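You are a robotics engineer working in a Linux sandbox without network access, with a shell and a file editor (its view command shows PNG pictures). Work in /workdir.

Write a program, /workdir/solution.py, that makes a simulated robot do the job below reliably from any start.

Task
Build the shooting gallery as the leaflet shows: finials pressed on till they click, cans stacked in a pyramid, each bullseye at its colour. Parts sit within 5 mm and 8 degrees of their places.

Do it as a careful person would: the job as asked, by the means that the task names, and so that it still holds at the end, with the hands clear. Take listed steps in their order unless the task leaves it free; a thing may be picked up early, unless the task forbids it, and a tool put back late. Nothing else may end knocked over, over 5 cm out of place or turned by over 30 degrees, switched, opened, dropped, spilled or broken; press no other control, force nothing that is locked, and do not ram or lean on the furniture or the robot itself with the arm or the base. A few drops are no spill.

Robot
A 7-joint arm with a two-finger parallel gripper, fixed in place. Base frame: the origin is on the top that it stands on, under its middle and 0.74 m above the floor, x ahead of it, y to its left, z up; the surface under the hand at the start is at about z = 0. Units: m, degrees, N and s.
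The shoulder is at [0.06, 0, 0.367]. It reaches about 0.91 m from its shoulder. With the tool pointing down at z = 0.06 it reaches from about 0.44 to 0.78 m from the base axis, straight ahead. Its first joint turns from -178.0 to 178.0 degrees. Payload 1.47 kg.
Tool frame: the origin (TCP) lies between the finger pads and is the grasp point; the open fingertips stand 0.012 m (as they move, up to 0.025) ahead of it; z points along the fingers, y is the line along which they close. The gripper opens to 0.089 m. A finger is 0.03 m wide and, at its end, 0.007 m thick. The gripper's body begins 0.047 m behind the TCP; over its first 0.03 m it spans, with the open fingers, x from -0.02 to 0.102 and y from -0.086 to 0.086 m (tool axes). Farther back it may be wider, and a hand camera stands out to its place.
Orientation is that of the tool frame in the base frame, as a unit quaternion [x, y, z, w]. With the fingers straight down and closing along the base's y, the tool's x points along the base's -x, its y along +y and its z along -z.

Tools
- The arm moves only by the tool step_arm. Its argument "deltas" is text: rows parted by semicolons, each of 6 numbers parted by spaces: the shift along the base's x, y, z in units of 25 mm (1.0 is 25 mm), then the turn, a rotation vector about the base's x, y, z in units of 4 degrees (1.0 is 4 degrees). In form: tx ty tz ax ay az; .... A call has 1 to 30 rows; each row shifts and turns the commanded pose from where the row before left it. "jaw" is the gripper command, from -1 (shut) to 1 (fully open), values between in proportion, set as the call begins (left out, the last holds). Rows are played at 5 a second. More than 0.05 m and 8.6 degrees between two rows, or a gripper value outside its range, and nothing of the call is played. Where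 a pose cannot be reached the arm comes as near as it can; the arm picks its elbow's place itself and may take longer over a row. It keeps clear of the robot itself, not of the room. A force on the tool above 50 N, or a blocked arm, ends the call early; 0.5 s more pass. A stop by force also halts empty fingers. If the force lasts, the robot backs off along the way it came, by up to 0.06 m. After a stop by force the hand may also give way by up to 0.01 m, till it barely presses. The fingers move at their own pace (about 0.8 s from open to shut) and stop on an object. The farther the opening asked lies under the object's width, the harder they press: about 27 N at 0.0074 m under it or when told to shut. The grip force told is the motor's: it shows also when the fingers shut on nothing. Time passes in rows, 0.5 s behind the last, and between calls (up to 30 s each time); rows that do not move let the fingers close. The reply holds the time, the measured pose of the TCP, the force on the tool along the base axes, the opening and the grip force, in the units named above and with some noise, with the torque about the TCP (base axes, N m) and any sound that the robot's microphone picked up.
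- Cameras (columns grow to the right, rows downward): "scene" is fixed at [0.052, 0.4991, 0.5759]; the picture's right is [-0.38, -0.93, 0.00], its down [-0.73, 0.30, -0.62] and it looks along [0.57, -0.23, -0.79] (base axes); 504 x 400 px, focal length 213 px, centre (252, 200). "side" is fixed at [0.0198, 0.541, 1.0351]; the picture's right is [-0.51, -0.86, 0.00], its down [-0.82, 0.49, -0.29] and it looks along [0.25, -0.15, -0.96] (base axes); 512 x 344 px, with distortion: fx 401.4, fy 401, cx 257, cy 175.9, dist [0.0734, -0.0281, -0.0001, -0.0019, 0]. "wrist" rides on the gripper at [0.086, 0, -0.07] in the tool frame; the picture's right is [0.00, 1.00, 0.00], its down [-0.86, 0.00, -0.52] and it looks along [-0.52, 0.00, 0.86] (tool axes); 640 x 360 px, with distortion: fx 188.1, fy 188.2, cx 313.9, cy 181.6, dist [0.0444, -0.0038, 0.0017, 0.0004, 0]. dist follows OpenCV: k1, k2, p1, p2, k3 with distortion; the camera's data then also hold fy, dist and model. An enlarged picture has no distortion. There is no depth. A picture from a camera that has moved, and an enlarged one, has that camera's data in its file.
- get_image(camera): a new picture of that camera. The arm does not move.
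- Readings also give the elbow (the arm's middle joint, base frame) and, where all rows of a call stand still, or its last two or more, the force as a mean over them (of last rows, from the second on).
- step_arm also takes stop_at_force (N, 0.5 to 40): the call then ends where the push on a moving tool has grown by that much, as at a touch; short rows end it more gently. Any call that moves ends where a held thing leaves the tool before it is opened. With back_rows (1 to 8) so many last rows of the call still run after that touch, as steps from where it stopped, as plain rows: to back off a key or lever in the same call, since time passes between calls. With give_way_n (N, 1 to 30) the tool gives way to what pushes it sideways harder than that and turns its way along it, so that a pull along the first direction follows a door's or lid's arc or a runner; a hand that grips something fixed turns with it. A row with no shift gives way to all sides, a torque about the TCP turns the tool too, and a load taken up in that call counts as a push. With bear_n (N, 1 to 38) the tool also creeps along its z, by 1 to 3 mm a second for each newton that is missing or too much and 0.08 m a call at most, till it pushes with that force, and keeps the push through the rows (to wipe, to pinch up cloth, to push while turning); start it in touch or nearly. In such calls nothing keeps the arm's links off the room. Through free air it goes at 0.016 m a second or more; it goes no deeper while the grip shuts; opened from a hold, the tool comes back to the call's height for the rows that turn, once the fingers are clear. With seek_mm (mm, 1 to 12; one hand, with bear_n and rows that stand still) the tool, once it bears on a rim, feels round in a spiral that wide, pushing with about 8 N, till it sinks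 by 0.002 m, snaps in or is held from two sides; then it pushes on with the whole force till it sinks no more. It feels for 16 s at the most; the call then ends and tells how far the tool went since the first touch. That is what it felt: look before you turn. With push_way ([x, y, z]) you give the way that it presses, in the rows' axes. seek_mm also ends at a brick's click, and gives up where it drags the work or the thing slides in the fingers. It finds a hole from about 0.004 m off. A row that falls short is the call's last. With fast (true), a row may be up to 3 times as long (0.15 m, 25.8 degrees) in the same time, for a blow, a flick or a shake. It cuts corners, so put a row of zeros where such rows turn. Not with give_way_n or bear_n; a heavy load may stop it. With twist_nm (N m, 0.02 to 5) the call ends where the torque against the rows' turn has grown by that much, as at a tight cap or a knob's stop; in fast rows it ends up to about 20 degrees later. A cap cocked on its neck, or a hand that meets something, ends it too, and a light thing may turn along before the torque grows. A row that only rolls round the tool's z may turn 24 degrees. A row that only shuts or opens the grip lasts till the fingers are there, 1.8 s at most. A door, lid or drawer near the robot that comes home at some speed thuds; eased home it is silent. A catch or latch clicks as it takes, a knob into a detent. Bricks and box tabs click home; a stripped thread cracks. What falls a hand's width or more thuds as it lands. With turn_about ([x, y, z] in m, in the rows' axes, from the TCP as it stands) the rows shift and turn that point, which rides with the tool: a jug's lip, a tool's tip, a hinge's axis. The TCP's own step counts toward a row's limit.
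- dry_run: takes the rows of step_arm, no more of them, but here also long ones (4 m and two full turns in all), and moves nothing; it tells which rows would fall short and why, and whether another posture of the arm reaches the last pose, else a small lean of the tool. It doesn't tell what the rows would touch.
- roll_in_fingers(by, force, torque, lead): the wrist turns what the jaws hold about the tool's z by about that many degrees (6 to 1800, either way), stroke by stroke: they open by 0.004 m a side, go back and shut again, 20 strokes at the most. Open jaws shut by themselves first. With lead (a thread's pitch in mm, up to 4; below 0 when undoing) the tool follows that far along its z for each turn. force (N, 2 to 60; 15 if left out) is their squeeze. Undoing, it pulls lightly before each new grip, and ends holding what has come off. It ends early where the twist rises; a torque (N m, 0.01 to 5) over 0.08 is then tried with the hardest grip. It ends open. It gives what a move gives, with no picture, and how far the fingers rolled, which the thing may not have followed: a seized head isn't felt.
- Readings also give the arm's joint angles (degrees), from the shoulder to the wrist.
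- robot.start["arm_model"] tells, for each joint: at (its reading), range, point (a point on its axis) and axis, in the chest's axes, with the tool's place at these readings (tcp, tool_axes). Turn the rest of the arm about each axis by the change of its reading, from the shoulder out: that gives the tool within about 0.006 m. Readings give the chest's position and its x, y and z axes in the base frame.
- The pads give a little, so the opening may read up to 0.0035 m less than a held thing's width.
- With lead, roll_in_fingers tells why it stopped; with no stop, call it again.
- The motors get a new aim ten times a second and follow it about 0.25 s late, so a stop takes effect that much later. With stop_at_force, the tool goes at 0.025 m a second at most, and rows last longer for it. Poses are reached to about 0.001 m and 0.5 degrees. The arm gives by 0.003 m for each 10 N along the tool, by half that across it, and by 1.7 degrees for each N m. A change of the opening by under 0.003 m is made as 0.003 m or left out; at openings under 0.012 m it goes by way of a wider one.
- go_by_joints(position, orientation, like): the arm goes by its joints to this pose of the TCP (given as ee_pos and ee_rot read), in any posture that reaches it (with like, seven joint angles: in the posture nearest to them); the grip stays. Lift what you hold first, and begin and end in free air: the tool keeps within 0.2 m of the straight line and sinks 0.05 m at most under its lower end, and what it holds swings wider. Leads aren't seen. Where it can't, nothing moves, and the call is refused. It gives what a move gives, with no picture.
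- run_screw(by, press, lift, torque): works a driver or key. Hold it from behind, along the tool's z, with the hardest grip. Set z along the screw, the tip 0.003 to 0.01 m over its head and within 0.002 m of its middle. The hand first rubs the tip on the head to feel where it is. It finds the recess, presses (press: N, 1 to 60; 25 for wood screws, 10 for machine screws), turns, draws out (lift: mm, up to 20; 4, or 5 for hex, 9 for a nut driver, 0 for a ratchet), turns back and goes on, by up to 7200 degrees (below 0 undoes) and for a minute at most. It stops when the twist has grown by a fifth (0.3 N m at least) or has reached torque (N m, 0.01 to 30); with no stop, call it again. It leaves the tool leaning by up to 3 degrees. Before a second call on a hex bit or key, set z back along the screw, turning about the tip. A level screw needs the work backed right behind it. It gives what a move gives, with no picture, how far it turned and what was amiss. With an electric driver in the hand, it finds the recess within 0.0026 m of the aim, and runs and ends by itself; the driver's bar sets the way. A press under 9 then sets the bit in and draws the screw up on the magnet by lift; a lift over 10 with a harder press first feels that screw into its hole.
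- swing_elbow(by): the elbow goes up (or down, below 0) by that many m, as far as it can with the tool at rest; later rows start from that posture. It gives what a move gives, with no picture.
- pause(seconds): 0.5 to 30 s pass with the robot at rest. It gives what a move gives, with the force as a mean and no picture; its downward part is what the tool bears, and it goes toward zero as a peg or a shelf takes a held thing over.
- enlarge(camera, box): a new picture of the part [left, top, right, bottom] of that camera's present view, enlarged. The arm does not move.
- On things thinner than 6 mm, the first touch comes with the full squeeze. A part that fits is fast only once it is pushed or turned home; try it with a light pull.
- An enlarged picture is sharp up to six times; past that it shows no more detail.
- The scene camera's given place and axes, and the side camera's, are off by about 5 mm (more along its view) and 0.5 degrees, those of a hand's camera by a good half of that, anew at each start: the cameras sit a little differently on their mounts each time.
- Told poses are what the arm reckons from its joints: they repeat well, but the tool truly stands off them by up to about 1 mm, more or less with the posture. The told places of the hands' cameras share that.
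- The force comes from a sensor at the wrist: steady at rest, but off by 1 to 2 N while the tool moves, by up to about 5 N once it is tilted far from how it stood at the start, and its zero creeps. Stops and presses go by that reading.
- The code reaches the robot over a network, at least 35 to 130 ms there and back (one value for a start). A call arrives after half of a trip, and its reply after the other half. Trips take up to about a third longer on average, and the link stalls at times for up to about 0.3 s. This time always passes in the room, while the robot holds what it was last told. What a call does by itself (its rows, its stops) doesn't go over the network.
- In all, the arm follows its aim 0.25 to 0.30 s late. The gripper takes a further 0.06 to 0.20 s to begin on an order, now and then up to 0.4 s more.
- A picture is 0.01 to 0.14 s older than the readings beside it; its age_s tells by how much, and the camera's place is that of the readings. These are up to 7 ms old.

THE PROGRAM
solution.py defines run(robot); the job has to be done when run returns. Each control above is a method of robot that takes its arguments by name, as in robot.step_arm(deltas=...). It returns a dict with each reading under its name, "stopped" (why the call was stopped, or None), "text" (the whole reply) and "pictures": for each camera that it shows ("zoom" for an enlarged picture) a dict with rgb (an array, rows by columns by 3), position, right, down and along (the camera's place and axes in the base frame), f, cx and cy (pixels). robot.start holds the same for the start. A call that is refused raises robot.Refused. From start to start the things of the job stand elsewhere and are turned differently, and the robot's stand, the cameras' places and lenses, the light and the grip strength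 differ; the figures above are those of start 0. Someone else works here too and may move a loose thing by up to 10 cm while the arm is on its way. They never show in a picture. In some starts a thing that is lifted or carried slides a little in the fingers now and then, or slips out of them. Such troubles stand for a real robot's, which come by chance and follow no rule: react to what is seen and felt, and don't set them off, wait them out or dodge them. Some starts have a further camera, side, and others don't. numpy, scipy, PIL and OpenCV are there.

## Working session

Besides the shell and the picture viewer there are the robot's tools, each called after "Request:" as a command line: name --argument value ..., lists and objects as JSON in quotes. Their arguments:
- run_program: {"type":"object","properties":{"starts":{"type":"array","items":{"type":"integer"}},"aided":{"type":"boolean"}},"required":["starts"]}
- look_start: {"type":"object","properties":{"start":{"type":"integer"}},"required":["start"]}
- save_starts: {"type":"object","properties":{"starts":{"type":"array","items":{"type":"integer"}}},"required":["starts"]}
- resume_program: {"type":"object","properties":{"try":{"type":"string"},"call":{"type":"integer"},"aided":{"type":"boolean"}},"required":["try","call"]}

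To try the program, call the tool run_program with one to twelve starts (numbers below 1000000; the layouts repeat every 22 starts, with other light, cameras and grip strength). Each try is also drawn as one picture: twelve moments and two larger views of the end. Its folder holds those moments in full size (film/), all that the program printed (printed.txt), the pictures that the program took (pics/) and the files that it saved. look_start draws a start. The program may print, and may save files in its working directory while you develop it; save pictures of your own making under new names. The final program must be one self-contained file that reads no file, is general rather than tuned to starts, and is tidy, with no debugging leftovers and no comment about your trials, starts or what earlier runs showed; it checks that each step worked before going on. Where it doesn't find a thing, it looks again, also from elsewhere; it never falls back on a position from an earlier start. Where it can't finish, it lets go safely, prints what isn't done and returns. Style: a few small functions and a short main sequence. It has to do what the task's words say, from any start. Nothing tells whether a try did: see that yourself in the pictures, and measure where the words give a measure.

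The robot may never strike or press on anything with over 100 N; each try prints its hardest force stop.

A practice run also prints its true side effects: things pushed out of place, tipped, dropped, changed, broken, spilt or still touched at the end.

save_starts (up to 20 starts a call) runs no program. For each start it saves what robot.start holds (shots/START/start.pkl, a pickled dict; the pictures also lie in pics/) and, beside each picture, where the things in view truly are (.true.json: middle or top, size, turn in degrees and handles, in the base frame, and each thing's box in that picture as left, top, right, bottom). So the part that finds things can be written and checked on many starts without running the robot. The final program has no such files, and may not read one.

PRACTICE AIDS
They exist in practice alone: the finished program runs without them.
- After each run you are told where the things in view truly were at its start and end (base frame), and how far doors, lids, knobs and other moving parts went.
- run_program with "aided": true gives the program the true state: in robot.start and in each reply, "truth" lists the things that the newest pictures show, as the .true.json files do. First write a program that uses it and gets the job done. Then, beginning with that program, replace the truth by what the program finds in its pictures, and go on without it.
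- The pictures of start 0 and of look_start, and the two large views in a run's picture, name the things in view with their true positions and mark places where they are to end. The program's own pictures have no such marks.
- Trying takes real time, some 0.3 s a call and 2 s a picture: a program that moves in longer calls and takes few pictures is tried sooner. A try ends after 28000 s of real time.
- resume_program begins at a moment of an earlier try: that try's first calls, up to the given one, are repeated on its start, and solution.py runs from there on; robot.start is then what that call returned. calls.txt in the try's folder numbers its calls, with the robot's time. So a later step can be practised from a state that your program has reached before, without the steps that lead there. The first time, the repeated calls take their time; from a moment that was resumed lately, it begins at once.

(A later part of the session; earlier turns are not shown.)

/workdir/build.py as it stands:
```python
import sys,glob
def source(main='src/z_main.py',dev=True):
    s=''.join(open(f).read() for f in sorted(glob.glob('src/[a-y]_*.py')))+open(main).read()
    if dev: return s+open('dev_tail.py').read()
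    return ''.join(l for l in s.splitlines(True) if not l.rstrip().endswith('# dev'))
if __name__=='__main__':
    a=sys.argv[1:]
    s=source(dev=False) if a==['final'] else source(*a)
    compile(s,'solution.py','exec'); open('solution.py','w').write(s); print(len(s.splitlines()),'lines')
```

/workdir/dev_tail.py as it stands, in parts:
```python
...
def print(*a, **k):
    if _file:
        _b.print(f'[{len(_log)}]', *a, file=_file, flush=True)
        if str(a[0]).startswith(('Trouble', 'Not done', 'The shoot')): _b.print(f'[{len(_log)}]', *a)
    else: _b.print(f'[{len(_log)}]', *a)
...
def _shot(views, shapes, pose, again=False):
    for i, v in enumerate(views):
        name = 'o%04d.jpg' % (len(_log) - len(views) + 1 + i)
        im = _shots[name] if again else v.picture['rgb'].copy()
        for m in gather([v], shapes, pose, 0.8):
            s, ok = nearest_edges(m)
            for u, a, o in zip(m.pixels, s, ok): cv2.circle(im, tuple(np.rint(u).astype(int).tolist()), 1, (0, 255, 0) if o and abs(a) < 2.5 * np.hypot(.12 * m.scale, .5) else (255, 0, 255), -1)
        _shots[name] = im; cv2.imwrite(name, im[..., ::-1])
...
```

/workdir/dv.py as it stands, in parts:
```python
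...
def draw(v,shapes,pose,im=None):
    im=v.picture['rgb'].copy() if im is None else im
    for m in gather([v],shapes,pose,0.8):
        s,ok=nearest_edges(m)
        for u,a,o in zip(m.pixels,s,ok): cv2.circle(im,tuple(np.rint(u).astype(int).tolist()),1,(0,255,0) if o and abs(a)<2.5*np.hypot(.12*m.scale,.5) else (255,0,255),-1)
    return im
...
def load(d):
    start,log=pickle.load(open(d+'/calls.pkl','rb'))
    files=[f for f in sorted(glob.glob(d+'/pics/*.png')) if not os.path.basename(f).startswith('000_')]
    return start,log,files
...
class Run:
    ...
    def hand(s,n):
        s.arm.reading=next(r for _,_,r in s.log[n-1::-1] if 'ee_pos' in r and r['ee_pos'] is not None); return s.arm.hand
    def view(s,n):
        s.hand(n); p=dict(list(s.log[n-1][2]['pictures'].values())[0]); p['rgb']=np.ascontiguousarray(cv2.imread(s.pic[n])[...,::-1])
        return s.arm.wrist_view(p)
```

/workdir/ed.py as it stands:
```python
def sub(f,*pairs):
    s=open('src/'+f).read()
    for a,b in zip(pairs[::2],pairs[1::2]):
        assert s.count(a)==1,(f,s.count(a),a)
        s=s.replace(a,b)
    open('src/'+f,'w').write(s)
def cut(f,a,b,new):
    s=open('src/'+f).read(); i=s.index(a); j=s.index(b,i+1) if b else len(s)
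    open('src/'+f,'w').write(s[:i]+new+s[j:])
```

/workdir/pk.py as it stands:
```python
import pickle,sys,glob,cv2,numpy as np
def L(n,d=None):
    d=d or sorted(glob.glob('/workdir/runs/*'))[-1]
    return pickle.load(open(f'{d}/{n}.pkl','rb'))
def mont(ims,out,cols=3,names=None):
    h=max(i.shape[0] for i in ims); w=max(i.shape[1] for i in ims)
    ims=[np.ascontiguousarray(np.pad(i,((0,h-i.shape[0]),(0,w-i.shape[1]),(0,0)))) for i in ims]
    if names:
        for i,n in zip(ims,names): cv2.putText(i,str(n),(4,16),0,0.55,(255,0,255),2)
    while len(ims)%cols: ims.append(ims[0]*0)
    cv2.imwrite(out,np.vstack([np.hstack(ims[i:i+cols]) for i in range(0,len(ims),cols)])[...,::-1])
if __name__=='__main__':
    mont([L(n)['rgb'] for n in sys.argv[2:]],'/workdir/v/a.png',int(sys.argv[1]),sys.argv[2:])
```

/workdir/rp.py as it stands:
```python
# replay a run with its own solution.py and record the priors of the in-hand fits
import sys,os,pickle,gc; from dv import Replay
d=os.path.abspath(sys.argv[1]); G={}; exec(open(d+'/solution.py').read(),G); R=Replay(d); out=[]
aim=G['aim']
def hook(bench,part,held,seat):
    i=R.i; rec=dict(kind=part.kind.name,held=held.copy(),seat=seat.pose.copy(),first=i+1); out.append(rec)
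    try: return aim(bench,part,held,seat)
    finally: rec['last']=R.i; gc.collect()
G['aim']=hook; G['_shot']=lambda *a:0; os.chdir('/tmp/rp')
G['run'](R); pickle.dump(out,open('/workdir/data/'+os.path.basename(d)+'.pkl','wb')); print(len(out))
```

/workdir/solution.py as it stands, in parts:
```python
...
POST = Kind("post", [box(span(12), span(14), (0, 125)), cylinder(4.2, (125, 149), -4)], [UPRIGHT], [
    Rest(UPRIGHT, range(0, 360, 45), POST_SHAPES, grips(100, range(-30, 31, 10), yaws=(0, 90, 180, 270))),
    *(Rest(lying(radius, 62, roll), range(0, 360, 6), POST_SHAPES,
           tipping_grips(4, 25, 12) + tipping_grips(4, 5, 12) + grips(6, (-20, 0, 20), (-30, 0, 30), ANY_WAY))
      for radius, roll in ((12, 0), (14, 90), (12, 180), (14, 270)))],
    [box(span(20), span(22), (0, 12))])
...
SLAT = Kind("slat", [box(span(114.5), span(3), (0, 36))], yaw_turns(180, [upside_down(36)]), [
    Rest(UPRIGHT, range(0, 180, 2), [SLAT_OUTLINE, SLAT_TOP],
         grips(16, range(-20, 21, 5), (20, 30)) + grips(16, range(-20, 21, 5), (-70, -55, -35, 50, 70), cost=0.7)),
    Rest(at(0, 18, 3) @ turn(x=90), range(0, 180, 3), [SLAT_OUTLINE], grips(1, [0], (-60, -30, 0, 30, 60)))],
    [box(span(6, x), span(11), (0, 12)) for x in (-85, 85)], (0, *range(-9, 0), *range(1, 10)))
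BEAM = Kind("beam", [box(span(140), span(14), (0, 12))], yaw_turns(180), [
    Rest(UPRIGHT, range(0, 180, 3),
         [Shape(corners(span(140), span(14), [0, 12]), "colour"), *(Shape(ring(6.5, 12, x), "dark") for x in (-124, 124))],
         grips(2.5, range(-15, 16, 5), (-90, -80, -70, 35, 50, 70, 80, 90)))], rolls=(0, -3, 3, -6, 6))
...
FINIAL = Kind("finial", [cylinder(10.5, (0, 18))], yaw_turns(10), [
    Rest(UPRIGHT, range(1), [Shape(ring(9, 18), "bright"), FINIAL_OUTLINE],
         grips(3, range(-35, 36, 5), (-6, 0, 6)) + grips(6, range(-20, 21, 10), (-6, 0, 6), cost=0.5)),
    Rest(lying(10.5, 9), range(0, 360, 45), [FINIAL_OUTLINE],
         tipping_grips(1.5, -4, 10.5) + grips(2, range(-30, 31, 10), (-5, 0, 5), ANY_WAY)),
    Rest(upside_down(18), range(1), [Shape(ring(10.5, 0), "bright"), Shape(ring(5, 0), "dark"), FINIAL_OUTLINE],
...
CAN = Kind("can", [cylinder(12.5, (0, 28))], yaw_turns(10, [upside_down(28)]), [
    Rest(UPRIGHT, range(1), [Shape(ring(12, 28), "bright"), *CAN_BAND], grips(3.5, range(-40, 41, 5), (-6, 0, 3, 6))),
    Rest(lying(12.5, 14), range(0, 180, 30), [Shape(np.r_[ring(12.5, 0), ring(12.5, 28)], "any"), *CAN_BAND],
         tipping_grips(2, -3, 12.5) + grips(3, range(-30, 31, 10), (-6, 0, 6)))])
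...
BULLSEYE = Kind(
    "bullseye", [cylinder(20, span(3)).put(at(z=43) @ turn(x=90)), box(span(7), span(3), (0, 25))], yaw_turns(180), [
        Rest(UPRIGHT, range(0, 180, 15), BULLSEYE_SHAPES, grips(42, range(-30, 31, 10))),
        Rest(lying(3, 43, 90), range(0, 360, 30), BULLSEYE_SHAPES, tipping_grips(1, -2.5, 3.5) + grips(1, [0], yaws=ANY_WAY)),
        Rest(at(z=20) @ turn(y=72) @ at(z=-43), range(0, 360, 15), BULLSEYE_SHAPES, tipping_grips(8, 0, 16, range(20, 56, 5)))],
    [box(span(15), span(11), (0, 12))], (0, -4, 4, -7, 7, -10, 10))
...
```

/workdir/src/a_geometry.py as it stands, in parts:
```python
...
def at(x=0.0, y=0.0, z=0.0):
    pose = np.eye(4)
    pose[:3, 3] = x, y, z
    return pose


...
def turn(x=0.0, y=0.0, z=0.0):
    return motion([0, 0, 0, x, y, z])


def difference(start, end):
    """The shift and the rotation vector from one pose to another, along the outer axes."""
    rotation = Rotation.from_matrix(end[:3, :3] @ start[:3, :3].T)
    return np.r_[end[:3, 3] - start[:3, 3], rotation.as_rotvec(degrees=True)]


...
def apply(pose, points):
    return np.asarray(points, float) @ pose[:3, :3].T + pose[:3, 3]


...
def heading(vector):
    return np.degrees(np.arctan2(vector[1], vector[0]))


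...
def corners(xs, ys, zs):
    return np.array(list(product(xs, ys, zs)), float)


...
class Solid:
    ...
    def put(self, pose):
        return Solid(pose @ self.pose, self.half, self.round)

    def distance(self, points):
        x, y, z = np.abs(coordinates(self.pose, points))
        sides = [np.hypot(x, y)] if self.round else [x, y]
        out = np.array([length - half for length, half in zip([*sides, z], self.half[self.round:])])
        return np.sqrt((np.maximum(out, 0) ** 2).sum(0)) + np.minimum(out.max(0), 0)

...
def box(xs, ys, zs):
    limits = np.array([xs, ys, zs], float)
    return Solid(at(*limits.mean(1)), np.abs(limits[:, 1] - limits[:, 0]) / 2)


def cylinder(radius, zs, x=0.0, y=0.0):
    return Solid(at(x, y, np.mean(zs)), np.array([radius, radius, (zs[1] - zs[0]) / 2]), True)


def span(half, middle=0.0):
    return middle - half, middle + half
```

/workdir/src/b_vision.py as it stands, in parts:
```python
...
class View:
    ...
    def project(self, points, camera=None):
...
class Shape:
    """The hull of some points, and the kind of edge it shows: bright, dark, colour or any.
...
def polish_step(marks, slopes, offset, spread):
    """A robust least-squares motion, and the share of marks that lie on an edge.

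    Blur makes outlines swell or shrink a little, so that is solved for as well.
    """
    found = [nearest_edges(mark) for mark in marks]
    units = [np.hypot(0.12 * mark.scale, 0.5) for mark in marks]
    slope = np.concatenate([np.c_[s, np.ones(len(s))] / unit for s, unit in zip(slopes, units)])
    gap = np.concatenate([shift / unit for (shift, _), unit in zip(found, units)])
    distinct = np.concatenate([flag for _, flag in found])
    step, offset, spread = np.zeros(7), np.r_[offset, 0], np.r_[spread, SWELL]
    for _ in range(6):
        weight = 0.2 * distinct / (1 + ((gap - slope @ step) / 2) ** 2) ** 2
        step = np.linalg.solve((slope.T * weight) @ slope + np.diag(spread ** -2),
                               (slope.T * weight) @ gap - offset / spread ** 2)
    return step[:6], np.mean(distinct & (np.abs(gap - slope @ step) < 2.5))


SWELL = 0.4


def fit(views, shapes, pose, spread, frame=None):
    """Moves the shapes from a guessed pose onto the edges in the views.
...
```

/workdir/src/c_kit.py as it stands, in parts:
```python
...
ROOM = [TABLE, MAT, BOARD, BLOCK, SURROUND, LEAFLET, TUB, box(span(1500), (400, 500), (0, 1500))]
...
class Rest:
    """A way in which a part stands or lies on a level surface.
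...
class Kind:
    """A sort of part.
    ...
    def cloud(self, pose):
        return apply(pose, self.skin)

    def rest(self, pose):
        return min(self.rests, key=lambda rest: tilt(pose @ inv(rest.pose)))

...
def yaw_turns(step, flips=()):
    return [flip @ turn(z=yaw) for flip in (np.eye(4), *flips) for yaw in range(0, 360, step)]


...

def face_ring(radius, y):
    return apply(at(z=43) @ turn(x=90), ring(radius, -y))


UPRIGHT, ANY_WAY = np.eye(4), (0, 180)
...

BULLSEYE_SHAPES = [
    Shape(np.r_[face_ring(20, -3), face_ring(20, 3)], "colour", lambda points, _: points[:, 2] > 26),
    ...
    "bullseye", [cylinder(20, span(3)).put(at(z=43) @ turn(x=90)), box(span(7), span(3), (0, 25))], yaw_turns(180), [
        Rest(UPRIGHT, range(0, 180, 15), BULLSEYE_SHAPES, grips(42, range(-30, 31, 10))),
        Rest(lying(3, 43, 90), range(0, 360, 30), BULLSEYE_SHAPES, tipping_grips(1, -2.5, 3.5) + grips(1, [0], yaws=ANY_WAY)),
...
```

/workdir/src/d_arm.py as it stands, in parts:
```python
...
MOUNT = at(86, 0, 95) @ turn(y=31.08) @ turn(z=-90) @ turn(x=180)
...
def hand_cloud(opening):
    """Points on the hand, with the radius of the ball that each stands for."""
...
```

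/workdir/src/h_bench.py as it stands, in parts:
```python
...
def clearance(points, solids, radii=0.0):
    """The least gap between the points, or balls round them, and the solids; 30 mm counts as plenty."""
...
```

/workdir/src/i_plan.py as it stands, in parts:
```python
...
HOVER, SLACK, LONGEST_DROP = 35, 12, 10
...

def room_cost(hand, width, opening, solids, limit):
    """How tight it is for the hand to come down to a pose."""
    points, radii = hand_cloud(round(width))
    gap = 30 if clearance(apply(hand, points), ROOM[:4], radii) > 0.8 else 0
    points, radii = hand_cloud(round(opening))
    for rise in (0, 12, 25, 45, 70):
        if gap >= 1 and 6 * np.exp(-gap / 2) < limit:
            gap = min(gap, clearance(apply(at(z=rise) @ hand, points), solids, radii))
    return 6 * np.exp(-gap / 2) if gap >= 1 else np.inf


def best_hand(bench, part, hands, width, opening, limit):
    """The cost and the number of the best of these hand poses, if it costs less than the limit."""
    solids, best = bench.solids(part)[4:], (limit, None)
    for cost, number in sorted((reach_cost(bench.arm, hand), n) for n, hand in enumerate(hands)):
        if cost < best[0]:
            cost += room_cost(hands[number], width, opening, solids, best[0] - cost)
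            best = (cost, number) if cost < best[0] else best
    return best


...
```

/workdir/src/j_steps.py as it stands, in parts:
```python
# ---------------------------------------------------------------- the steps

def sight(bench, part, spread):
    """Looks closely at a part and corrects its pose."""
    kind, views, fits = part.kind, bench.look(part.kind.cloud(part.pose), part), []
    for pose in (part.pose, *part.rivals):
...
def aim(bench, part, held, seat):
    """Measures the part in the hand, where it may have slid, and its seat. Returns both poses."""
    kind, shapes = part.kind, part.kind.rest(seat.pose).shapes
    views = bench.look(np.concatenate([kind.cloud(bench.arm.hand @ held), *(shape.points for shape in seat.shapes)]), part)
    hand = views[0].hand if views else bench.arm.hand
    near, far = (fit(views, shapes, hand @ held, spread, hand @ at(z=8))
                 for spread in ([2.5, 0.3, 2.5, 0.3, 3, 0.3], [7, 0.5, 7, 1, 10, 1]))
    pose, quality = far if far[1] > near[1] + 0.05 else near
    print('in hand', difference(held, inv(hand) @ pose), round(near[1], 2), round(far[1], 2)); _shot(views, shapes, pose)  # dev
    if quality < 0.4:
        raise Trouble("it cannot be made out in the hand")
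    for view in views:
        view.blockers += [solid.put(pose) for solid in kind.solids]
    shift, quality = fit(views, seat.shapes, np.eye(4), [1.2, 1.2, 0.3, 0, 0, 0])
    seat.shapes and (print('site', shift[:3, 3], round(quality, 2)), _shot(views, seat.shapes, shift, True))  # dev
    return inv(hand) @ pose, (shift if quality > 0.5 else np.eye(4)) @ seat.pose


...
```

```bash
cd /workdir; cat > t12.py <<'EOF'
from dv import *
K={k.name:k for k in (POST,SLAT,BEAM,FINIAL,CAN,BULLSEYE)}
d=sys.argv[1]; R=Run('runs/'+d); last=None; ims=[]
for rec in pickle.load(open(f'data/{d}.pkl','rb')):
    if last is not None and np.allclose(last,rec['seat']): continue
    last=rec['seat']
    k=K[rec['kind']]; V=[R.view(n) for n in range(rec['first'],rec['last']+1)]; hand=V[0].hand
    if k.name==sys.argv[2]:
        sh=k.rest(rec['seat']).shapes; P,q=fit(V,sh,hand@rec['held'],[.01,.3,.01,.01,.01,.01],hand@at(z=8)); print(q)
        for v in V:
            u=v.project(k.cloud(P)); c=(u.min(0)+u.max(0))/2; s=min(600/np.ptp(u[:,1]),4)
            ims.append(cv2.warpAffine(draw(v,sh,P),np.array([[s,0,200-s*c[0]],[0,s,340-s*c[1]]]),(400,680),flags=cv2.INTER_CUBIC))
mont(ims,'v/a.png',4)
EOF
python3 t12.py 013_start0 bullseye
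```

```text
0.6271186440677966
0.6754385964912281
0.6934306569343066
0.7815126050420168
```

View /workdir/v/a.png

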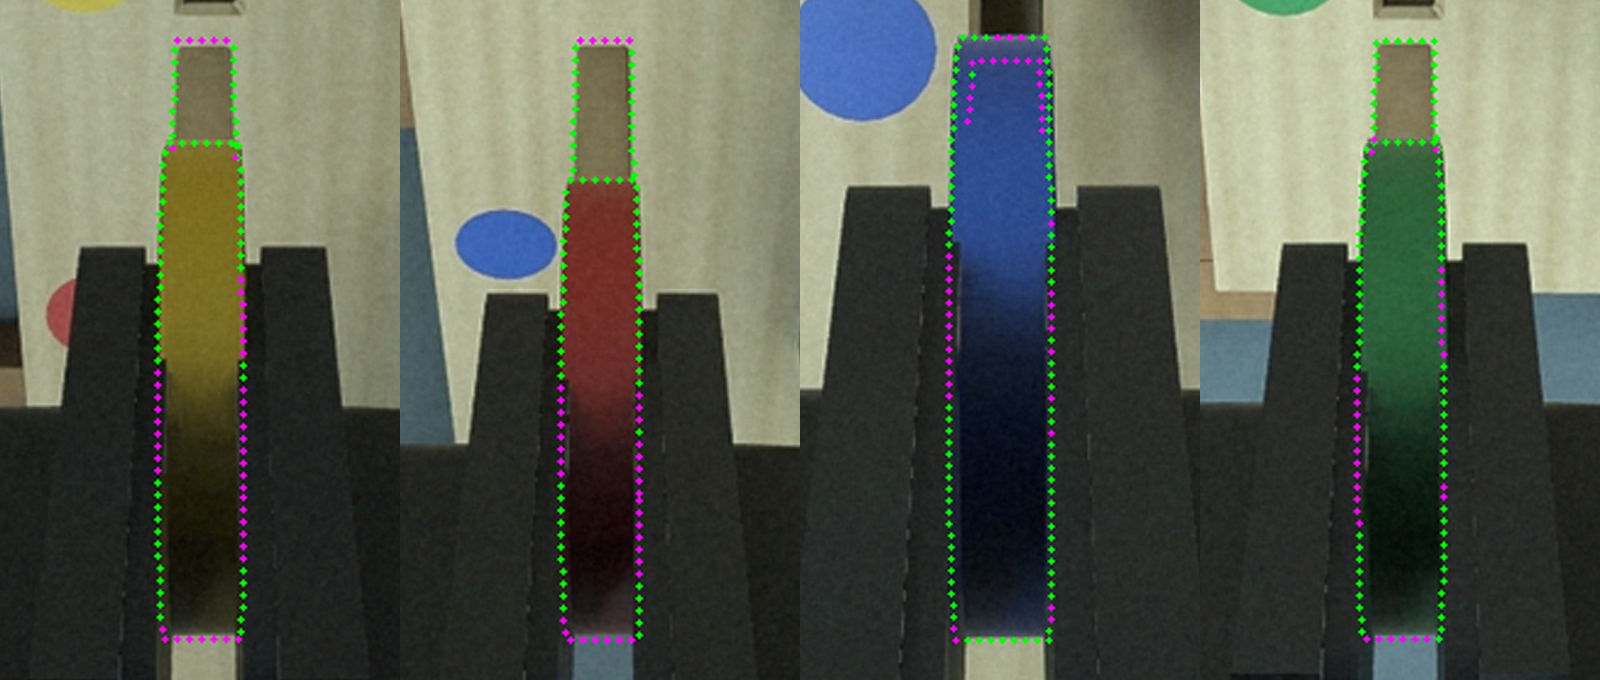

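```bash
cd /workdir; python3 - <<'EOF'
from ed import *
cut('c_kit.py','BULLSEYE_SHAPES = [','        Rest(UPRIGHT, range(0, 180, 15)','''DISC = cylinder(20, span(3)).put(at(z=43) @ turn(x=90))
BULLSEYE_SHAPES = [
    Shape(np.r_[face_ring(20, -3), face_ring(20, 3)], "colour", lambda points, _: points[:, 2] > 26),
    Shape(np.r_[corners(span(6.2), span(2.2), [0]), corners(span(7), span(3), [0.8, 24])], "any", clear_of_disc)]
BULLSEYE = Kind(
    "bullseye", [DISC, box(span(7), span(3), (0, 25))], yaw_turns(180), [
''')
sub('c_kit.py','def face_ring(','''def clear_of_disc(points, eye):
    rays = (eye - points) / norm(eye - points, axis=1)[:, None]
    return (points[:, 2] < 21) & (DISC.distance(points + rays * np.arange(2, 60, 4)[:, None, None]).min(0) > 0.3)


def face_ring(''')
sub('b_vision.py','''SWELL = 0.4


''','','np.r_[spread, SWELL]','np.r_[spread, 0.4]')
cut('i_plan.py','def room_cost(','def best_hand(','''def room_cost(hand, width, opening, solids, limit):
    """How tight it is for the hand to come down to a pose, and whether its camera's sight is blocked."""
    clouds = hand_cloud(round(width)), hand_cloud(round(opening))
    if min(clearance(apply(hand, points), ROOM[:4], radii) for points, radii in clouds) < 0.8:
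        return np.inf
    line = np.linspace(apply(hand, MOUNT[:3, 3]) + [0, 0, HOVER], hand[:3, 3] + [0, 0, 20], 25)
    (points, radii), gap, blind = clouds[1], 30, 2.5 * (clearance(line, solids) < 6)
    for rise in (0, 12, 25, 45, 70, 110):
        if gap >= 1 and blind + 6 * np.exp(-gap / 2) < limit:
            gap = min(gap, clearance(apply(at(z=rise) @ hand, points), solids, radii))
    return blind + 6 * np.exp(-gap / 2) if gap >= 1 else np.inf


''')
sub('j_steps.py','''    near, far = (fit(views, shapes, hand @ held, spread, hand @ at(z=8))
                 for spread in ([2.5, 0.3, 2.5, 0.3, 3, 0.3], [7, 0.5, 7, 1, 10, 1]))
    pose, quality = far if far[1] > near[1] + 0.05 else near
    print('in hand', difference(held, inv(hand) @ pose), round(near[1], 2), round(far[1], 2)); _shot(views, shapes, pose)  # dev
''','''    pivot = at(*apply(hand, [0, 0, 8])) @ turn(z=heading(hand[:, 1]) - 90)
    fits = [fit(views, shapes, hand @ held, spread, pivot) for spread in SLIDES]
    pose, quality = fits[np.argmax([quality - 0.06 * number for number, (_, quality) in enumerate(fits)])]
    print('in hand', difference(hand @ held, pose), [round(float(q), 2) for _, q in fits]); _shot(views, shapes, pose)  # dev
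''','# ---------------------------------------------------------------- the steps\n','''# ---------------------------------------------------------------- the steps

SLIDES = [(0.3, 0.3, 2, 0.2, 0.2, 0.2), (1, 0.3, 7, 0.3, 3, 0.3), (5, 0.5, 8, 1, 9, 1)]

''')
EOF
cat > t11.py <<'EOF'
from dv import *
import dv
K={k.name:k for k in (POST,SLAT,BEAM,FINIAL,CAN,BULLSEYE)}
for d in sys.argv[1:]:
  R=Run('runs/'+d); last=None
  for rec in pickle.load(open(f'data/{d}.pkl','rb')):
    k=K[rec['kind']]; V=[R.view(n) for n in range(rec['first'],rec['last']+1)]; hand=V[0].hand; s='%-8s'%k.name
    pivot = at(*apply(hand, [0, 0, 8])) @ turn(z=heading(hand[:, 1]) - 90)
    for sp in SLIDES:
            P,q=fit(V,k.rest(rec['seat']).shapes,hand@rec['held'],sp,pivot); e=difference(hand@rec['held'],P)
            s+=' | %5.1f %5.1f %5.1f %5.1f q%.2f'%(*e[:3],norm(e[3:]),q)
    print(s)
EOF
python3 t11.py 013_start0; timeout 500 python3 rp.py runs/013_start5 2>&1 | tail -n 1;  python3 t11.py 013_start5
```

```text
post     |   0.2   0.4  -0.3   0.2 q0.90 |   0.4   0.4  -0.5   0.2 q0.90 |   0.4   0.5  -0.6   0.2 q0.89
post     |   0.6  -0.3  -0.1   0.3 q0.88 |   0.7  -0.3   0.2   0.5 q0.90 |   0.7  -0.4   0.3   0.5 q0.91
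post     |   0.2   0.2   0.3   0.1 q0.92 |   0.2   0.2   0.2   0.2 q0.92 |   0.2   0.2   0.2   0.2 q0.92
slat     |   0.1   0.0  -0.9   0.1 q0.86 |   0.5   0.0   0.3   1.3 q0.86 |   0.1   0.0   0.3   1.6 q0.88
slat     |   0.2   0.0  -1.8   0.1 q0.84 |  -0.1  -0.0  -3.2   0.7 q0.87 |   2.0  -0.0  -2.6   0.3 q0.87
slat     |   0.1   0.0  -0.5   0.1 q0.89 |   0.1   0.0  -0.8   0.1 q0.89 |   0.1   0.0  -0.8   0.1 q0.89
beam     |  -0.0  -0.1  -0.3   0.1 q0.79 |   0.0  -0.1  -0.4   0.1 q0.79 |  -0.2  -0.2   0.1   0.9 q0.86
finial   |   0.0   0.1  -0.5   0.1 q0.82 |   0.0   0.2  -0.4   0.3 q0.82 |   0.0   0.2  -0.4   0.3 q0.82
finial   |  -0.1   0.2   0.2   0.0 q0.93 |  -0.4   0.5   0.6   0.1 q0.90 |  -0.5   0.6   0.7   0.1 q0.92
can      |  -0.0   0.0  -0.2   0.1 q0.96 |  -0.1  -0.0  -0.2   0.2 q0.97 |  -0.1  -0.0  -0.2   0.3 q0.96
can      |   0.1   0.0  -0.2   0.3 q0.99 |   0.4   0.1  -0.1   0.7 q0.99 |   0.4  -0.0  -0.1   0.8 q0.98
can      |   0.0   0.1  -0.2   0.4 q0.99 |   0.2   0.3  -0.1   0.9 q0.99 |   0.2   0.4  -0.1   1.0 q0.99
can      |   0.1  -0.1  -0.7   0.1 q0.62 |   0.0  -0.6  -1.0   0.1 q0.63 |  -0.1  -0.9  -1.1   0.3 q0.64
can      |   0.1  -0.2  -0.2   0.1 q0.86 |   0.1  -0.3  -0.5   0.4 q0.84 |   0.1  -0.3  -0.5   0.4 q0.84
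can      |   0.1   0.1   0.1   0.2 q0.96 |   0.2   0.2   0.1   0.2 q0.96 |   0.2   0.3   0.1   0.4 q0.96
can      |  -0.0   0.1  -0.2   0.1 q0.88 |   0.0   0.1  -0.2   0.2 q0.88 |   0.1   0.1  -0.2   0.3 q0.87
bullseye |   0.1  -0.0   0.1   0.1 q0.65 |   0.9  -0.1  -1.1   0.3 q0.70 |   1.2  -0.1  -1.4   0.2 q0.71
bullseye |   0.2  -0.0  -0.4   0.1 q0.79 |   0.8  -0.0  -0.8   0.2 q0.80 |   1.0  -0.0  -1.0   0.1 q0.79
bullseye |  -0.1  -0.1   0.0   0.1 q0.82 |  -0.7  -0.1   0.1   0.8 q0.85 |  -0.7  -0.1   0.1   0.9 q0.85
bullseye |  -0.1  -0.0   0.0   0.1 q0.81 |  -1.0  -0.0   0.2   1.0 q0.84 |  -1.0  -0.0   0.2   1.0 q0.86
bullseye |  -0.1  -0.1  -0.4   0.1 q0.82 |  -0.7  -0.1  -0.0   0.5 q0.83 |  -0.8  -0.5   0.0   0.9 q0.77
bullseye |   0.1  -0.2  -0.5   0.1 q0.84 |   0.2  -0.2  -0.5   0.3 q0.84 |   0.2  -0.3  -0.5   0.5 q0.83
18
post     |   0.1   0.0  -0.1   0.1 q0.90 |   0.1  -0.0  -0.3   0.2 q0.92 |   0.1  -0.1  -0.4   0.2 q0.92
post     |  -0.1  -0.2  -0.1   0.2 q0.76 |  -0.2  -0.3  -0.1   0.2 q0.76 |  -0.2  -0.3  -0.2   0.3 q0.76
slat     |   0.2  -0.0   0.5   0.1 q0.91 |   1.2   0.1  -5.5   2.5 q0.92 |   2.7   0.1  -7.2   3.5 q0.93
slat     |   0.0  -0.0  -0.7   0.0 q0.52 |   1.0  -0.2 -13.4   0.8 q0.89 |  -1.1  -0.1 -14.1   1.1 q0.88
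slat     |   0.0  -0.2  -1.9   0.1 q0.82 |   0.4  -0.1  -6.9   1.2 q0.85 |  -0.2  -0.1  -7.4   1.5 q0.85
slat     |  -0.0  -0.2  -1.8   0.1 q0.84 |   1.0  -0.1  -5.8   1.4 q0.85 |   1.9  -0.0  -6.8   1.7 q0.85
slat     |   0.0  -0.3  -2.0   0.1 q0.83 |   1.0  -0.1  -6.4   1.1 q0.82 |   2.0  -0.1  -7.5   1.4 q0.83
slat     |   0.2  -0.2  -0.6   0.1 q0.85 |   0.3  -0.0  -7.4   1.7 q0.86 |   2.8  -0.2  -7.9   1.8 q0.84
slat     |   0.1  -0.1  -0.0   0.1 q0.83 |   1.3   0.0  -3.5   2.0 q0.87 |   1.6   0.0  -4.4   2.3 q0.87
beam     |   0.0   0.0   0.4   0.2 q0.87 |  -0.5   0.0   0.9   0.7 q0.89 |  -1.5  -0.0   0.6   0.9 q0.89
finial   |   0.1   0.2  -0.1   0.1 q0.87 |   0.2   0.4   0.0   0.5 q0.89 |   0.2   0.4   0.1   0.6 q0.89
finial   |  -0.0  -0.0  -3.5   0.0 q0.45 |  -1.5   0.1  -6.7   1.9 q0.82 |  -1.6   0.2  -6.9   2.0 q0.84
finial   |   0.1  -0.1   0.4   0.2 q0.70 |   0.0  -0.0   1.6   1.8 q0.81 |  -0.0  -0.1   1.7   1.9 q0.80
finial   |   0.1   0.1  -0.0   0.1 q0.77 |   0.2   0.2   0.0   0.5 q0.76 |   0.3   0.2   0.1   0.5 q0.76
can      |  -0.0   0.0  -0.6   0.0 q0.06 |   0.0   0.0  -0.6   0.1 q0.06 |   0.0   0.4  -0.4   0.6 q0.06
can      |  -0.1  -0.0   0.3   0.0 q0.08 |  -0.1   0.2   0.1   1.8 q0.09 |  -0.2   1.9   1.3   3.3 q0.09
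can      |  -0.0   0.0   0.1   0.0 q0.08 |  -0.0  -0.1   0.2   1.1 q0.08 |   0.0   0.8   0.3   2.3 q0.08
can      |  -0.0  -0.0   1.3   0.0 q0.06 |  -0.0   0.0   1.3   0.2 q0.06 |   0.0   0.5   1.3   2.1 q0.06
```

```bash
cd /workdir; ls; wc -l src/*; cat src/a_geometry.py src/b_vision.py
```

```text
ba.py
build.py
cal0.npy
data
dev_tail.py
dv.py
ed.py
geo.py
lib0.py
mont.py
ov.py
pics
pk.py
rp.py
runs
shots
solution.py
src
src_v1
start0
t.py
t10.py
t11.py
t12.py
t2.py
t3.py
t4.py
t5.py
t6.py
t7.py
t8.py
t9.py
top.py
tr.py
v
x
  139 src/a_geometry.py
  212 src/b_vision.py
  241 src/c_kit.py
  145 src/d_arm.py
  100 src/e_setup.py
  127 src/g_search.py
  149 src/h_bench.py
  141 src/i_plan.py
  192 src/j_steps.py
   23 src/z_main.py
 1469 total
"""Builds the shooting gallery of the leaflet.

Lengths are in mm and angles in degrees; poses are 4x4 matrices.
Kit frame:  origin on the mat under the middle of the base board, x to the right, y to the back.
Part frame: origin in the middle of the part's underside, z up.
Hand frame: origin between the shut fingertips, x toward the camera, y along the jaws, z toward the wrist.
"""
from dataclasses import dataclass
from functools import cached_property, lru_cache
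from itertools import chain, permutations, product

import cv2
import numpy as np
from numpy.linalg import inv, norm
from scipy.ndimage import grey_dilation, map_coordinates, maximum_filter
from scipy.optimize import least_squares
from scipy.spatial.transform import Rotation


class Trouble(Exception):
    """A step did not work."""


def must(stop):
    if stop:
        raise Trouble(f"the arm was {stop.split(';')[0]}")


# ---------------------------------------------------------------- poses and solids

def at(x=0.0, y=0.0, z=0.0):
    pose = np.eye(4)
    pose[:3, 3] = x, y, z
    return pose


def motion(six):
    """The pose for a shift and a rotation vector."""
    pose = at(*six[:3])
    pose[:3, :3] = Rotation.from_rotvec(np.array(six[3:], float), degrees=True).as_matrix()
    return pose


def turn(x=0.0, y=0.0, z=0.0):
    return motion([0, 0, 0, x, y, z])


def difference(start, end):
    """The shift and the rotation vector from one pose to another, along the outer axes."""
    rotation = Rotation.from_matrix(end[:3, :3] @ start[:3, :3].T)
    return np.r_[end[:3, 3] - start[:3, 3], rotation.as_rotvec(degrees=True)]


def moved(pose, six):
    """The pose shifted, and turned about its own origin, along the outer axes."""
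    return at(*pose[:3, 3]) @ motion(six) @ at(*-pose[:3, 3]) @ pose


def apply(pose, points):
    return np.asarray(points, float) @ pose[:3, :3].T + pose[:3, 3]


def coordinates(frame, points):
    """The points' x, y and z in a frame, as three arrays."""
    points = np.asarray(points, float)
    return (frame[:3, :3].T @ (points.reshape(-1, 3).T - frame[:3, 3:])).reshape(3, *points.shape[:-1])


def heading(vector):
    return np.degrees(np.arctan2(vector[1], vector[0]))


def tilt(pose):
    return np.degrees(np.arccos(np.clip(pose[2, 2], -1, 1)))


def wrap(angle):
    return (angle + 180) % 360 - 180


def corners(xs, ys, zs):
    return np.array(list(product(xs, ys, zs)), float)


def ring(radius, z, x=0.0, y=0.0):
    angles = np.linspace(0, 2 * np.pi, 64, endpoint=False)
    return np.c_[x + radius * np.cos(angles), y + radius * np.sin(angles), np.full(64, float(z))]


@dataclass(eq=False)
class Solid:
    """A box, or a cylinder along its z."""
    pose: np.ndarray
    half: np.ndarray
    round: bool = False

    def put(self, pose):
        return Solid(pose @ self.pose, self.half, self.round)

    def distance(self, points):
        x, y, z = np.abs(coordinates(self.pose, points))
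        sides = [np.hypot(x, y)] if self.round else [x, y]
        out = np.array([length - half for length, half in zip([*sides, z], self.half[self.round:])])
        return np.sqrt((np.maximum(out, 0) ** 2).sum(0)) + np.minimum(out.max(0), 0)

    def hides(self, eye, points):
        enter, leave = 0, 1
        for origin, ends, half in zip(coordinates(self.pose, eye), coordinates(self.pose, points), self.half):
            near, far = (np.array([[-half], [half]]) - origin) / (ends - origin + 1e-9)
            enter, leave = np.maximum(enter, np.minimum(near, far)), np.minimum(leave, np.maximum(near, far))
        return enter < leave

    @cached_property
    def bounds(self):
        extent = np.abs(self.pose[:3, :3]) @ self.half
        return self.pose[:3, 3] - extent, self.pose[:3, 3] + extent

    def skin(self, spacing):
        """Points on the surface."""
        grid = corners(*(np.linspace(-1, 1, int(np.ceil(2 * h / spacing)) + 1) for h in self.half))
        grid = grid[np.abs(grid).max(1) == 1]
        if self.round:
            grid[:, :2] *= np.abs(grid[:, :2]).max(1)[:, None] / (norm(grid[:, :2], axis=1)[:, None] + 1e-9)
        return apply(self.pose, grid * self.half)


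def box(xs, ys, zs):
    limits = np.array([xs, ys, zs], float)
    return Solid(at(*limits.mean(1)), np.abs(limits[:, 1] - limits[:, 0]) / 2)


def cylinder(radius, zs, x=0.0, y=0.0):
    return Solid(at(x, y, np.mean(zs)), np.array([radius, radius, (zs[1] - zs[0]) / 2]), True)


def span(half, middle=0.0):
    return middle - half, middle + half


# ---------------------------------------------------------------- pictures

TONES = np.array([[1 / 3, 1, 0.5], [1 / 3, -1, 0.5], [1 / 3, 0, -1]], np.float32)


def tones(rgb):
    """Brightness, redness and yellowness."""
    return np.asarray(rgb, np.float32) @ TONES


def hues(values):
    """Redness and yellowness as shares of the brightness."""
    return values[..., 1:] / (values[..., :1] + 10)


def told_camera(picture):
    pose = at(*1000 * np.asarray(picture["position"]))
    axes = np.column_stack([picture["right"], picture["down"], picture["along"]])
    pose[:3, :3] = Rotation.from_matrix(axes).as_matrix()
    return pose


class View:
    """A picture, the pose of its camera, and the solids that may block the sight."""

    def __init__(self, picture, camera, hand=None, blockers=()):
        self.picture, self.camera, self.hand, self.blockers = picture, camera, hand, list(blockers)
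        self.size = np.array(picture["rgb"].shape[1::-1])

    @cached_property
    def tones(self):
        return tones(cv2.GaussianBlur(self.picture["rgb"].astype(np.float32), (0, 0), 1.0))

    def project(self, points, camera=None):
        lens = self.picture
        x, y, depth = coordinates(self.camera if camera is None else camera, points)
        x, y = np.clip(np.array([x, y]) / np.maximum(depth, 1), -3, 3)
        if "dist" in lens:
            k1, k2, p1, p2, _ = lens["dist"]
            r = x * x + y * y
            gain = 1 + k1 * r + k2 * r * r
            x, y = x * gain + 2 * p1 * x * y + p2 * (r + 2 * x * x), y * gain + 2 * p2 * x * y + p1 * (r + 2 * y * y)
        return np.stack([lens["cx"] + lens["f"] * x - 0.5, lens["cy"] + lens.get("fy", lens["f"]) * y - 0.5], -1)

    def scale(self, points):
        """Pixels per mm at these points."""
        return self.picture["f"] / np.maximum((points - self.camera[:3, 3]) @ self.camera[:3, 2], 1)

    def sees(self, points):
        columns, rows = np.moveaxis(self.project(points), -1, 0)
        seen = (columns > 3) & (columns < self.size[0] - 4) & (rows > 3) & (rows < self.size[1] - 4)
        inside = points[seen]
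        seen[seen] = ~np.any([solid.hides(self.camera[:3, 3], inside) for solid in self.blockers], axis=0)
        return seen

    def mask(self, solid):
        """The pixels that a solid covers."""
        hull = cv2.convexHull(np.rint(self.project(solid.skin(60))).astype(np.int32))
        return cv2.fillConvexPoly(np.zeros(self.size[::-1], np.uint8), hull, 1) > 0

    def sample(self, pixels):
        where = [pixels[..., 1], pixels[..., 0]]
        return np.stack([map_coordinates(self.tones[..., i], where, order=1, mode="nearest") for i in range(3)], -1)


def level_grid(xs, ys, z, step):
    x, y = np.meshgrid(np.arange(*xs, step), np.arange(*ys, step))
    return np.stack([x, y, np.full(x.shape, z)], -1).astype(float)


# ---------------------------------------------------------------- fitting outlines to pictures

@dataclass
class Shape:
    """The hull of some points, and the kind of edge it shows: bright, dark, colour or any.

    only(points, eye) tells which points of the outline can be seen from the eye.
    """
    points: np.ndarray
    edge: str
    only: object = None


@dataclass
class Marks:
    """Points of an outline, their outward directions in a view, and the edge strength along those."""
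    view: View
    points: np.ndarray
    pixels: np.ndarray
    normals: np.ndarray
    strength: np.ndarray
    scale: float


def outline(view, shape, pose):
    """Visible points on the shape's outline, and the outward direction at each in the picture."""
    pixels = view.project(apply(pose, shape.points))
    hull = cv2.convexHull(pixels.astype(np.float32), returnPoints=False)[:, 0]
    hull = np.r_[hull, hull[0]]
    sides = np.diff(pixels[hull], axis=0)
    way = np.r_[0, np.cumsum(norm(sides, axis=1))]
    stations = np.arange(2, way[-1], np.clip(way[-1] / 120, 5, 12))
    side = np.searchsorted(way, stations) - 1
    first, last = shape.points[hull[side]], shape.points[hull[side + 1]]
    share = (stations - way[side]) / np.diff(way)[side]
    near, far = view.scale(apply(pose, first)), view.scale(apply(pose, last))
    points = first + (last - first) * (share * far / (share * far + (1 - share) * near))[:, None]
    normals = sides[side][:, ::-1] * [1, -1] / np.diff(way)[side][:, None]
    keep = view.sees(apply(pose, points))
    if shape.only is not None:
        keep &= shape.only(points, apply(inv(pose), view.camera[:3, 3]))
    return points[keep], normals[keep]


def edge_strength(view, pixels, normals, reach, edge):
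    steps = np.arange(-reach - 1, reach + 2)[None, :, None]
    across = pixels[:, None] + steps * normals[:, None]
    along = 2 * normals[:, None, ::-1] * [1, -1]
    values = sum(view.sample(across + k * along) for k in (-1, 0, 1)) / 3
    change = values[:, :-2] - values[:, 2:]
    around = cv2.blur(values, (9, 1))[:, 1:-1]
    light = change[..., 0] / (around[..., 0] + 10)
    colour = norm(change[..., 1:] - hues(around) * change[..., :1], axis=-1) / (around[..., 0] + 10)
    return {"bright": light.clip(0), "dark": (-light).clip(0), "colour": colour,
            "any": np.hypot(light, colour)}[edge]


def gather(views, shapes, pose, reach):
    marks = []
    for view, shape in product(views, shapes):
        points, normals = outline(view, shape, pose)
        if len(points):
            placed = apply(pose, points)
            pixels, scale = view.project(placed), float(np.median(view.scale(placed)))
            strength = edge_strength(view, pixels, normals, int(np.clip(reach * scale, 3, 200)), shape.edge)
            marks.append(Marks(view, points, pixels, normals, strength, scale))
    return marks


def sensitivity(mark, pose, frame):
    """How far each mark moves outward, in pixels, for each of the six motions of the frame."""
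    local = inv(frame) @ pose
    shifted = [mark.view.project(apply(frame @ motion(step) @ local, mark.points)) for step in np.eye(6) * 0.05]
    return ((np.array(shifted) - mark.pixels) * mark.normals).sum(-1).T / 0.05


def nearest_edges(mark):
    """The strongest edge at each mark, in pixels outward, and whether it is distinct."""
    rows, reach = np.arange(len(mark.points)), mark.strength.shape[1] // 2
    best = mark.strength[:, 1:-1].argmax(1) + 1
    before, peak, after = (mark.strength[rows, best + k] for k in (-1, 0, 1))
    fine = np.clip((after - before) / (2 * np.maximum(2 * peak - before - after, 1e-6)), -1, 1)
    return best - reach + fine, (peak > 0.035) & (peak >= before) & (peak >= after)


def search_step(marks, slopes, offset, spread, blur, random):
    """The best of many random motions, judged on edges that are blurred by so many mm."""
    count = sum(len(m.points) for m in marks)
    weight = sum((s / m.scale).T @ (s / m.scale) for m, s in zip(marks, slopes)) / count
    root = np.linalg.cholesky(inv(weight / (1.6 * blur) ** 2 + np.diag(spread ** -2)))
    tries = np.r_[np.zeros((1, 6)), random.uniform(-2, 2, (1500, 6)) @ root.T]
    score = -0.008 * (((offset + tries) / spread) ** 2).sum(1)
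    for mark, slope in zip(marks, slopes):
        width, reach = max(blur * mark.scale, 1.5), mark.strength.shape[1] // 2
        bump = -0.5 * (np.arange(-int(1.5 * width), int(1.5 * width) + 1)[None] / width) ** 2
        merit = grey_dilation(mark.strength / (mark.strength + 0.08), structure=bump, mode="constant")
        index = np.clip(np.rint(tries @ slope.T).astype(int) + reach, 0, 2 * reach)
        score += merit[np.arange(len(slope)), index].sum(1) / count
    return tries[score.argmax()]


def polish_step(marks, slopes, offset, spread):
    """A robust least-squares motion, and the share of marks that lie on an edge.

    Blur makes outlines swell or shrink a little, so that is solved for as well.
    """
    found = [nearest_edges(mark) for mark in marks]
    units = [np.hypot(0.12 * mark.scale, 0.5) for mark in marks]
    slope = np.concatenate([np.c_[s, np.ones(len(s))] / unit for s, unit in zip(slopes, units)])
    gap = np.concatenate([shift / unit for (shift, _), unit in zip(found, units)])
    distinct = np.concatenate([flag for _, flag in found])
    step, offset, spread = np.zeros(7), np.r_[offset, 0], np.r_[spread, 0.4]
    for _ in range(6):
        weight = 0.2 * distinct / (1 + ((gap - slope @ step) / 2) ** 2) ** 2
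        step = np.linalg.solve((slope.T * weight) @ slope + np.diag(spread ** -2),
                               (slope.T * weight) @ gap - offset / spread ** 2)
    return step[:6], np.mean(distinct & (np.abs(gap - slope @ step) < 2.5))


def fit(views, shapes, pose, spread, frame=None):
    """Moves the shapes from a guessed pose onto the edges in the views.

    spread tells how far off the guess may be, along and about the axes of the frame.
    Returns the pose and the share of the visible outline that was found.
    """
    spread, offset = np.maximum(np.array(spread, float), 1e-3), np.zeros(6)
    frame = pose if frame is None else frame
    local, random, quality = inv(frame) @ pose, np.random.default_rng(0), 0.0
    widest = max(spread[:3].max() / 1.6, 1.0)
    for blur in [*np.geomspace(widest, 0.3, 5), 0, 0, 0]:
        marks = gather(views, shapes, frame @ local, max(6 * blur, 0.8))
        if sum(len(m.points) for m in marks) < 12:
            return pose, 0.0
        slopes = [sensitivity(mark, frame @ local, frame) for mark in marks]
        if blur:
            step = search_step(marks, slopes, offset, spread, blur, random)
        else:
            step, quality = polish_step(marks, slopes, offset, spread)
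        frame, offset = frame @ motion(step), offset + step
    return frame @ local, quality
```

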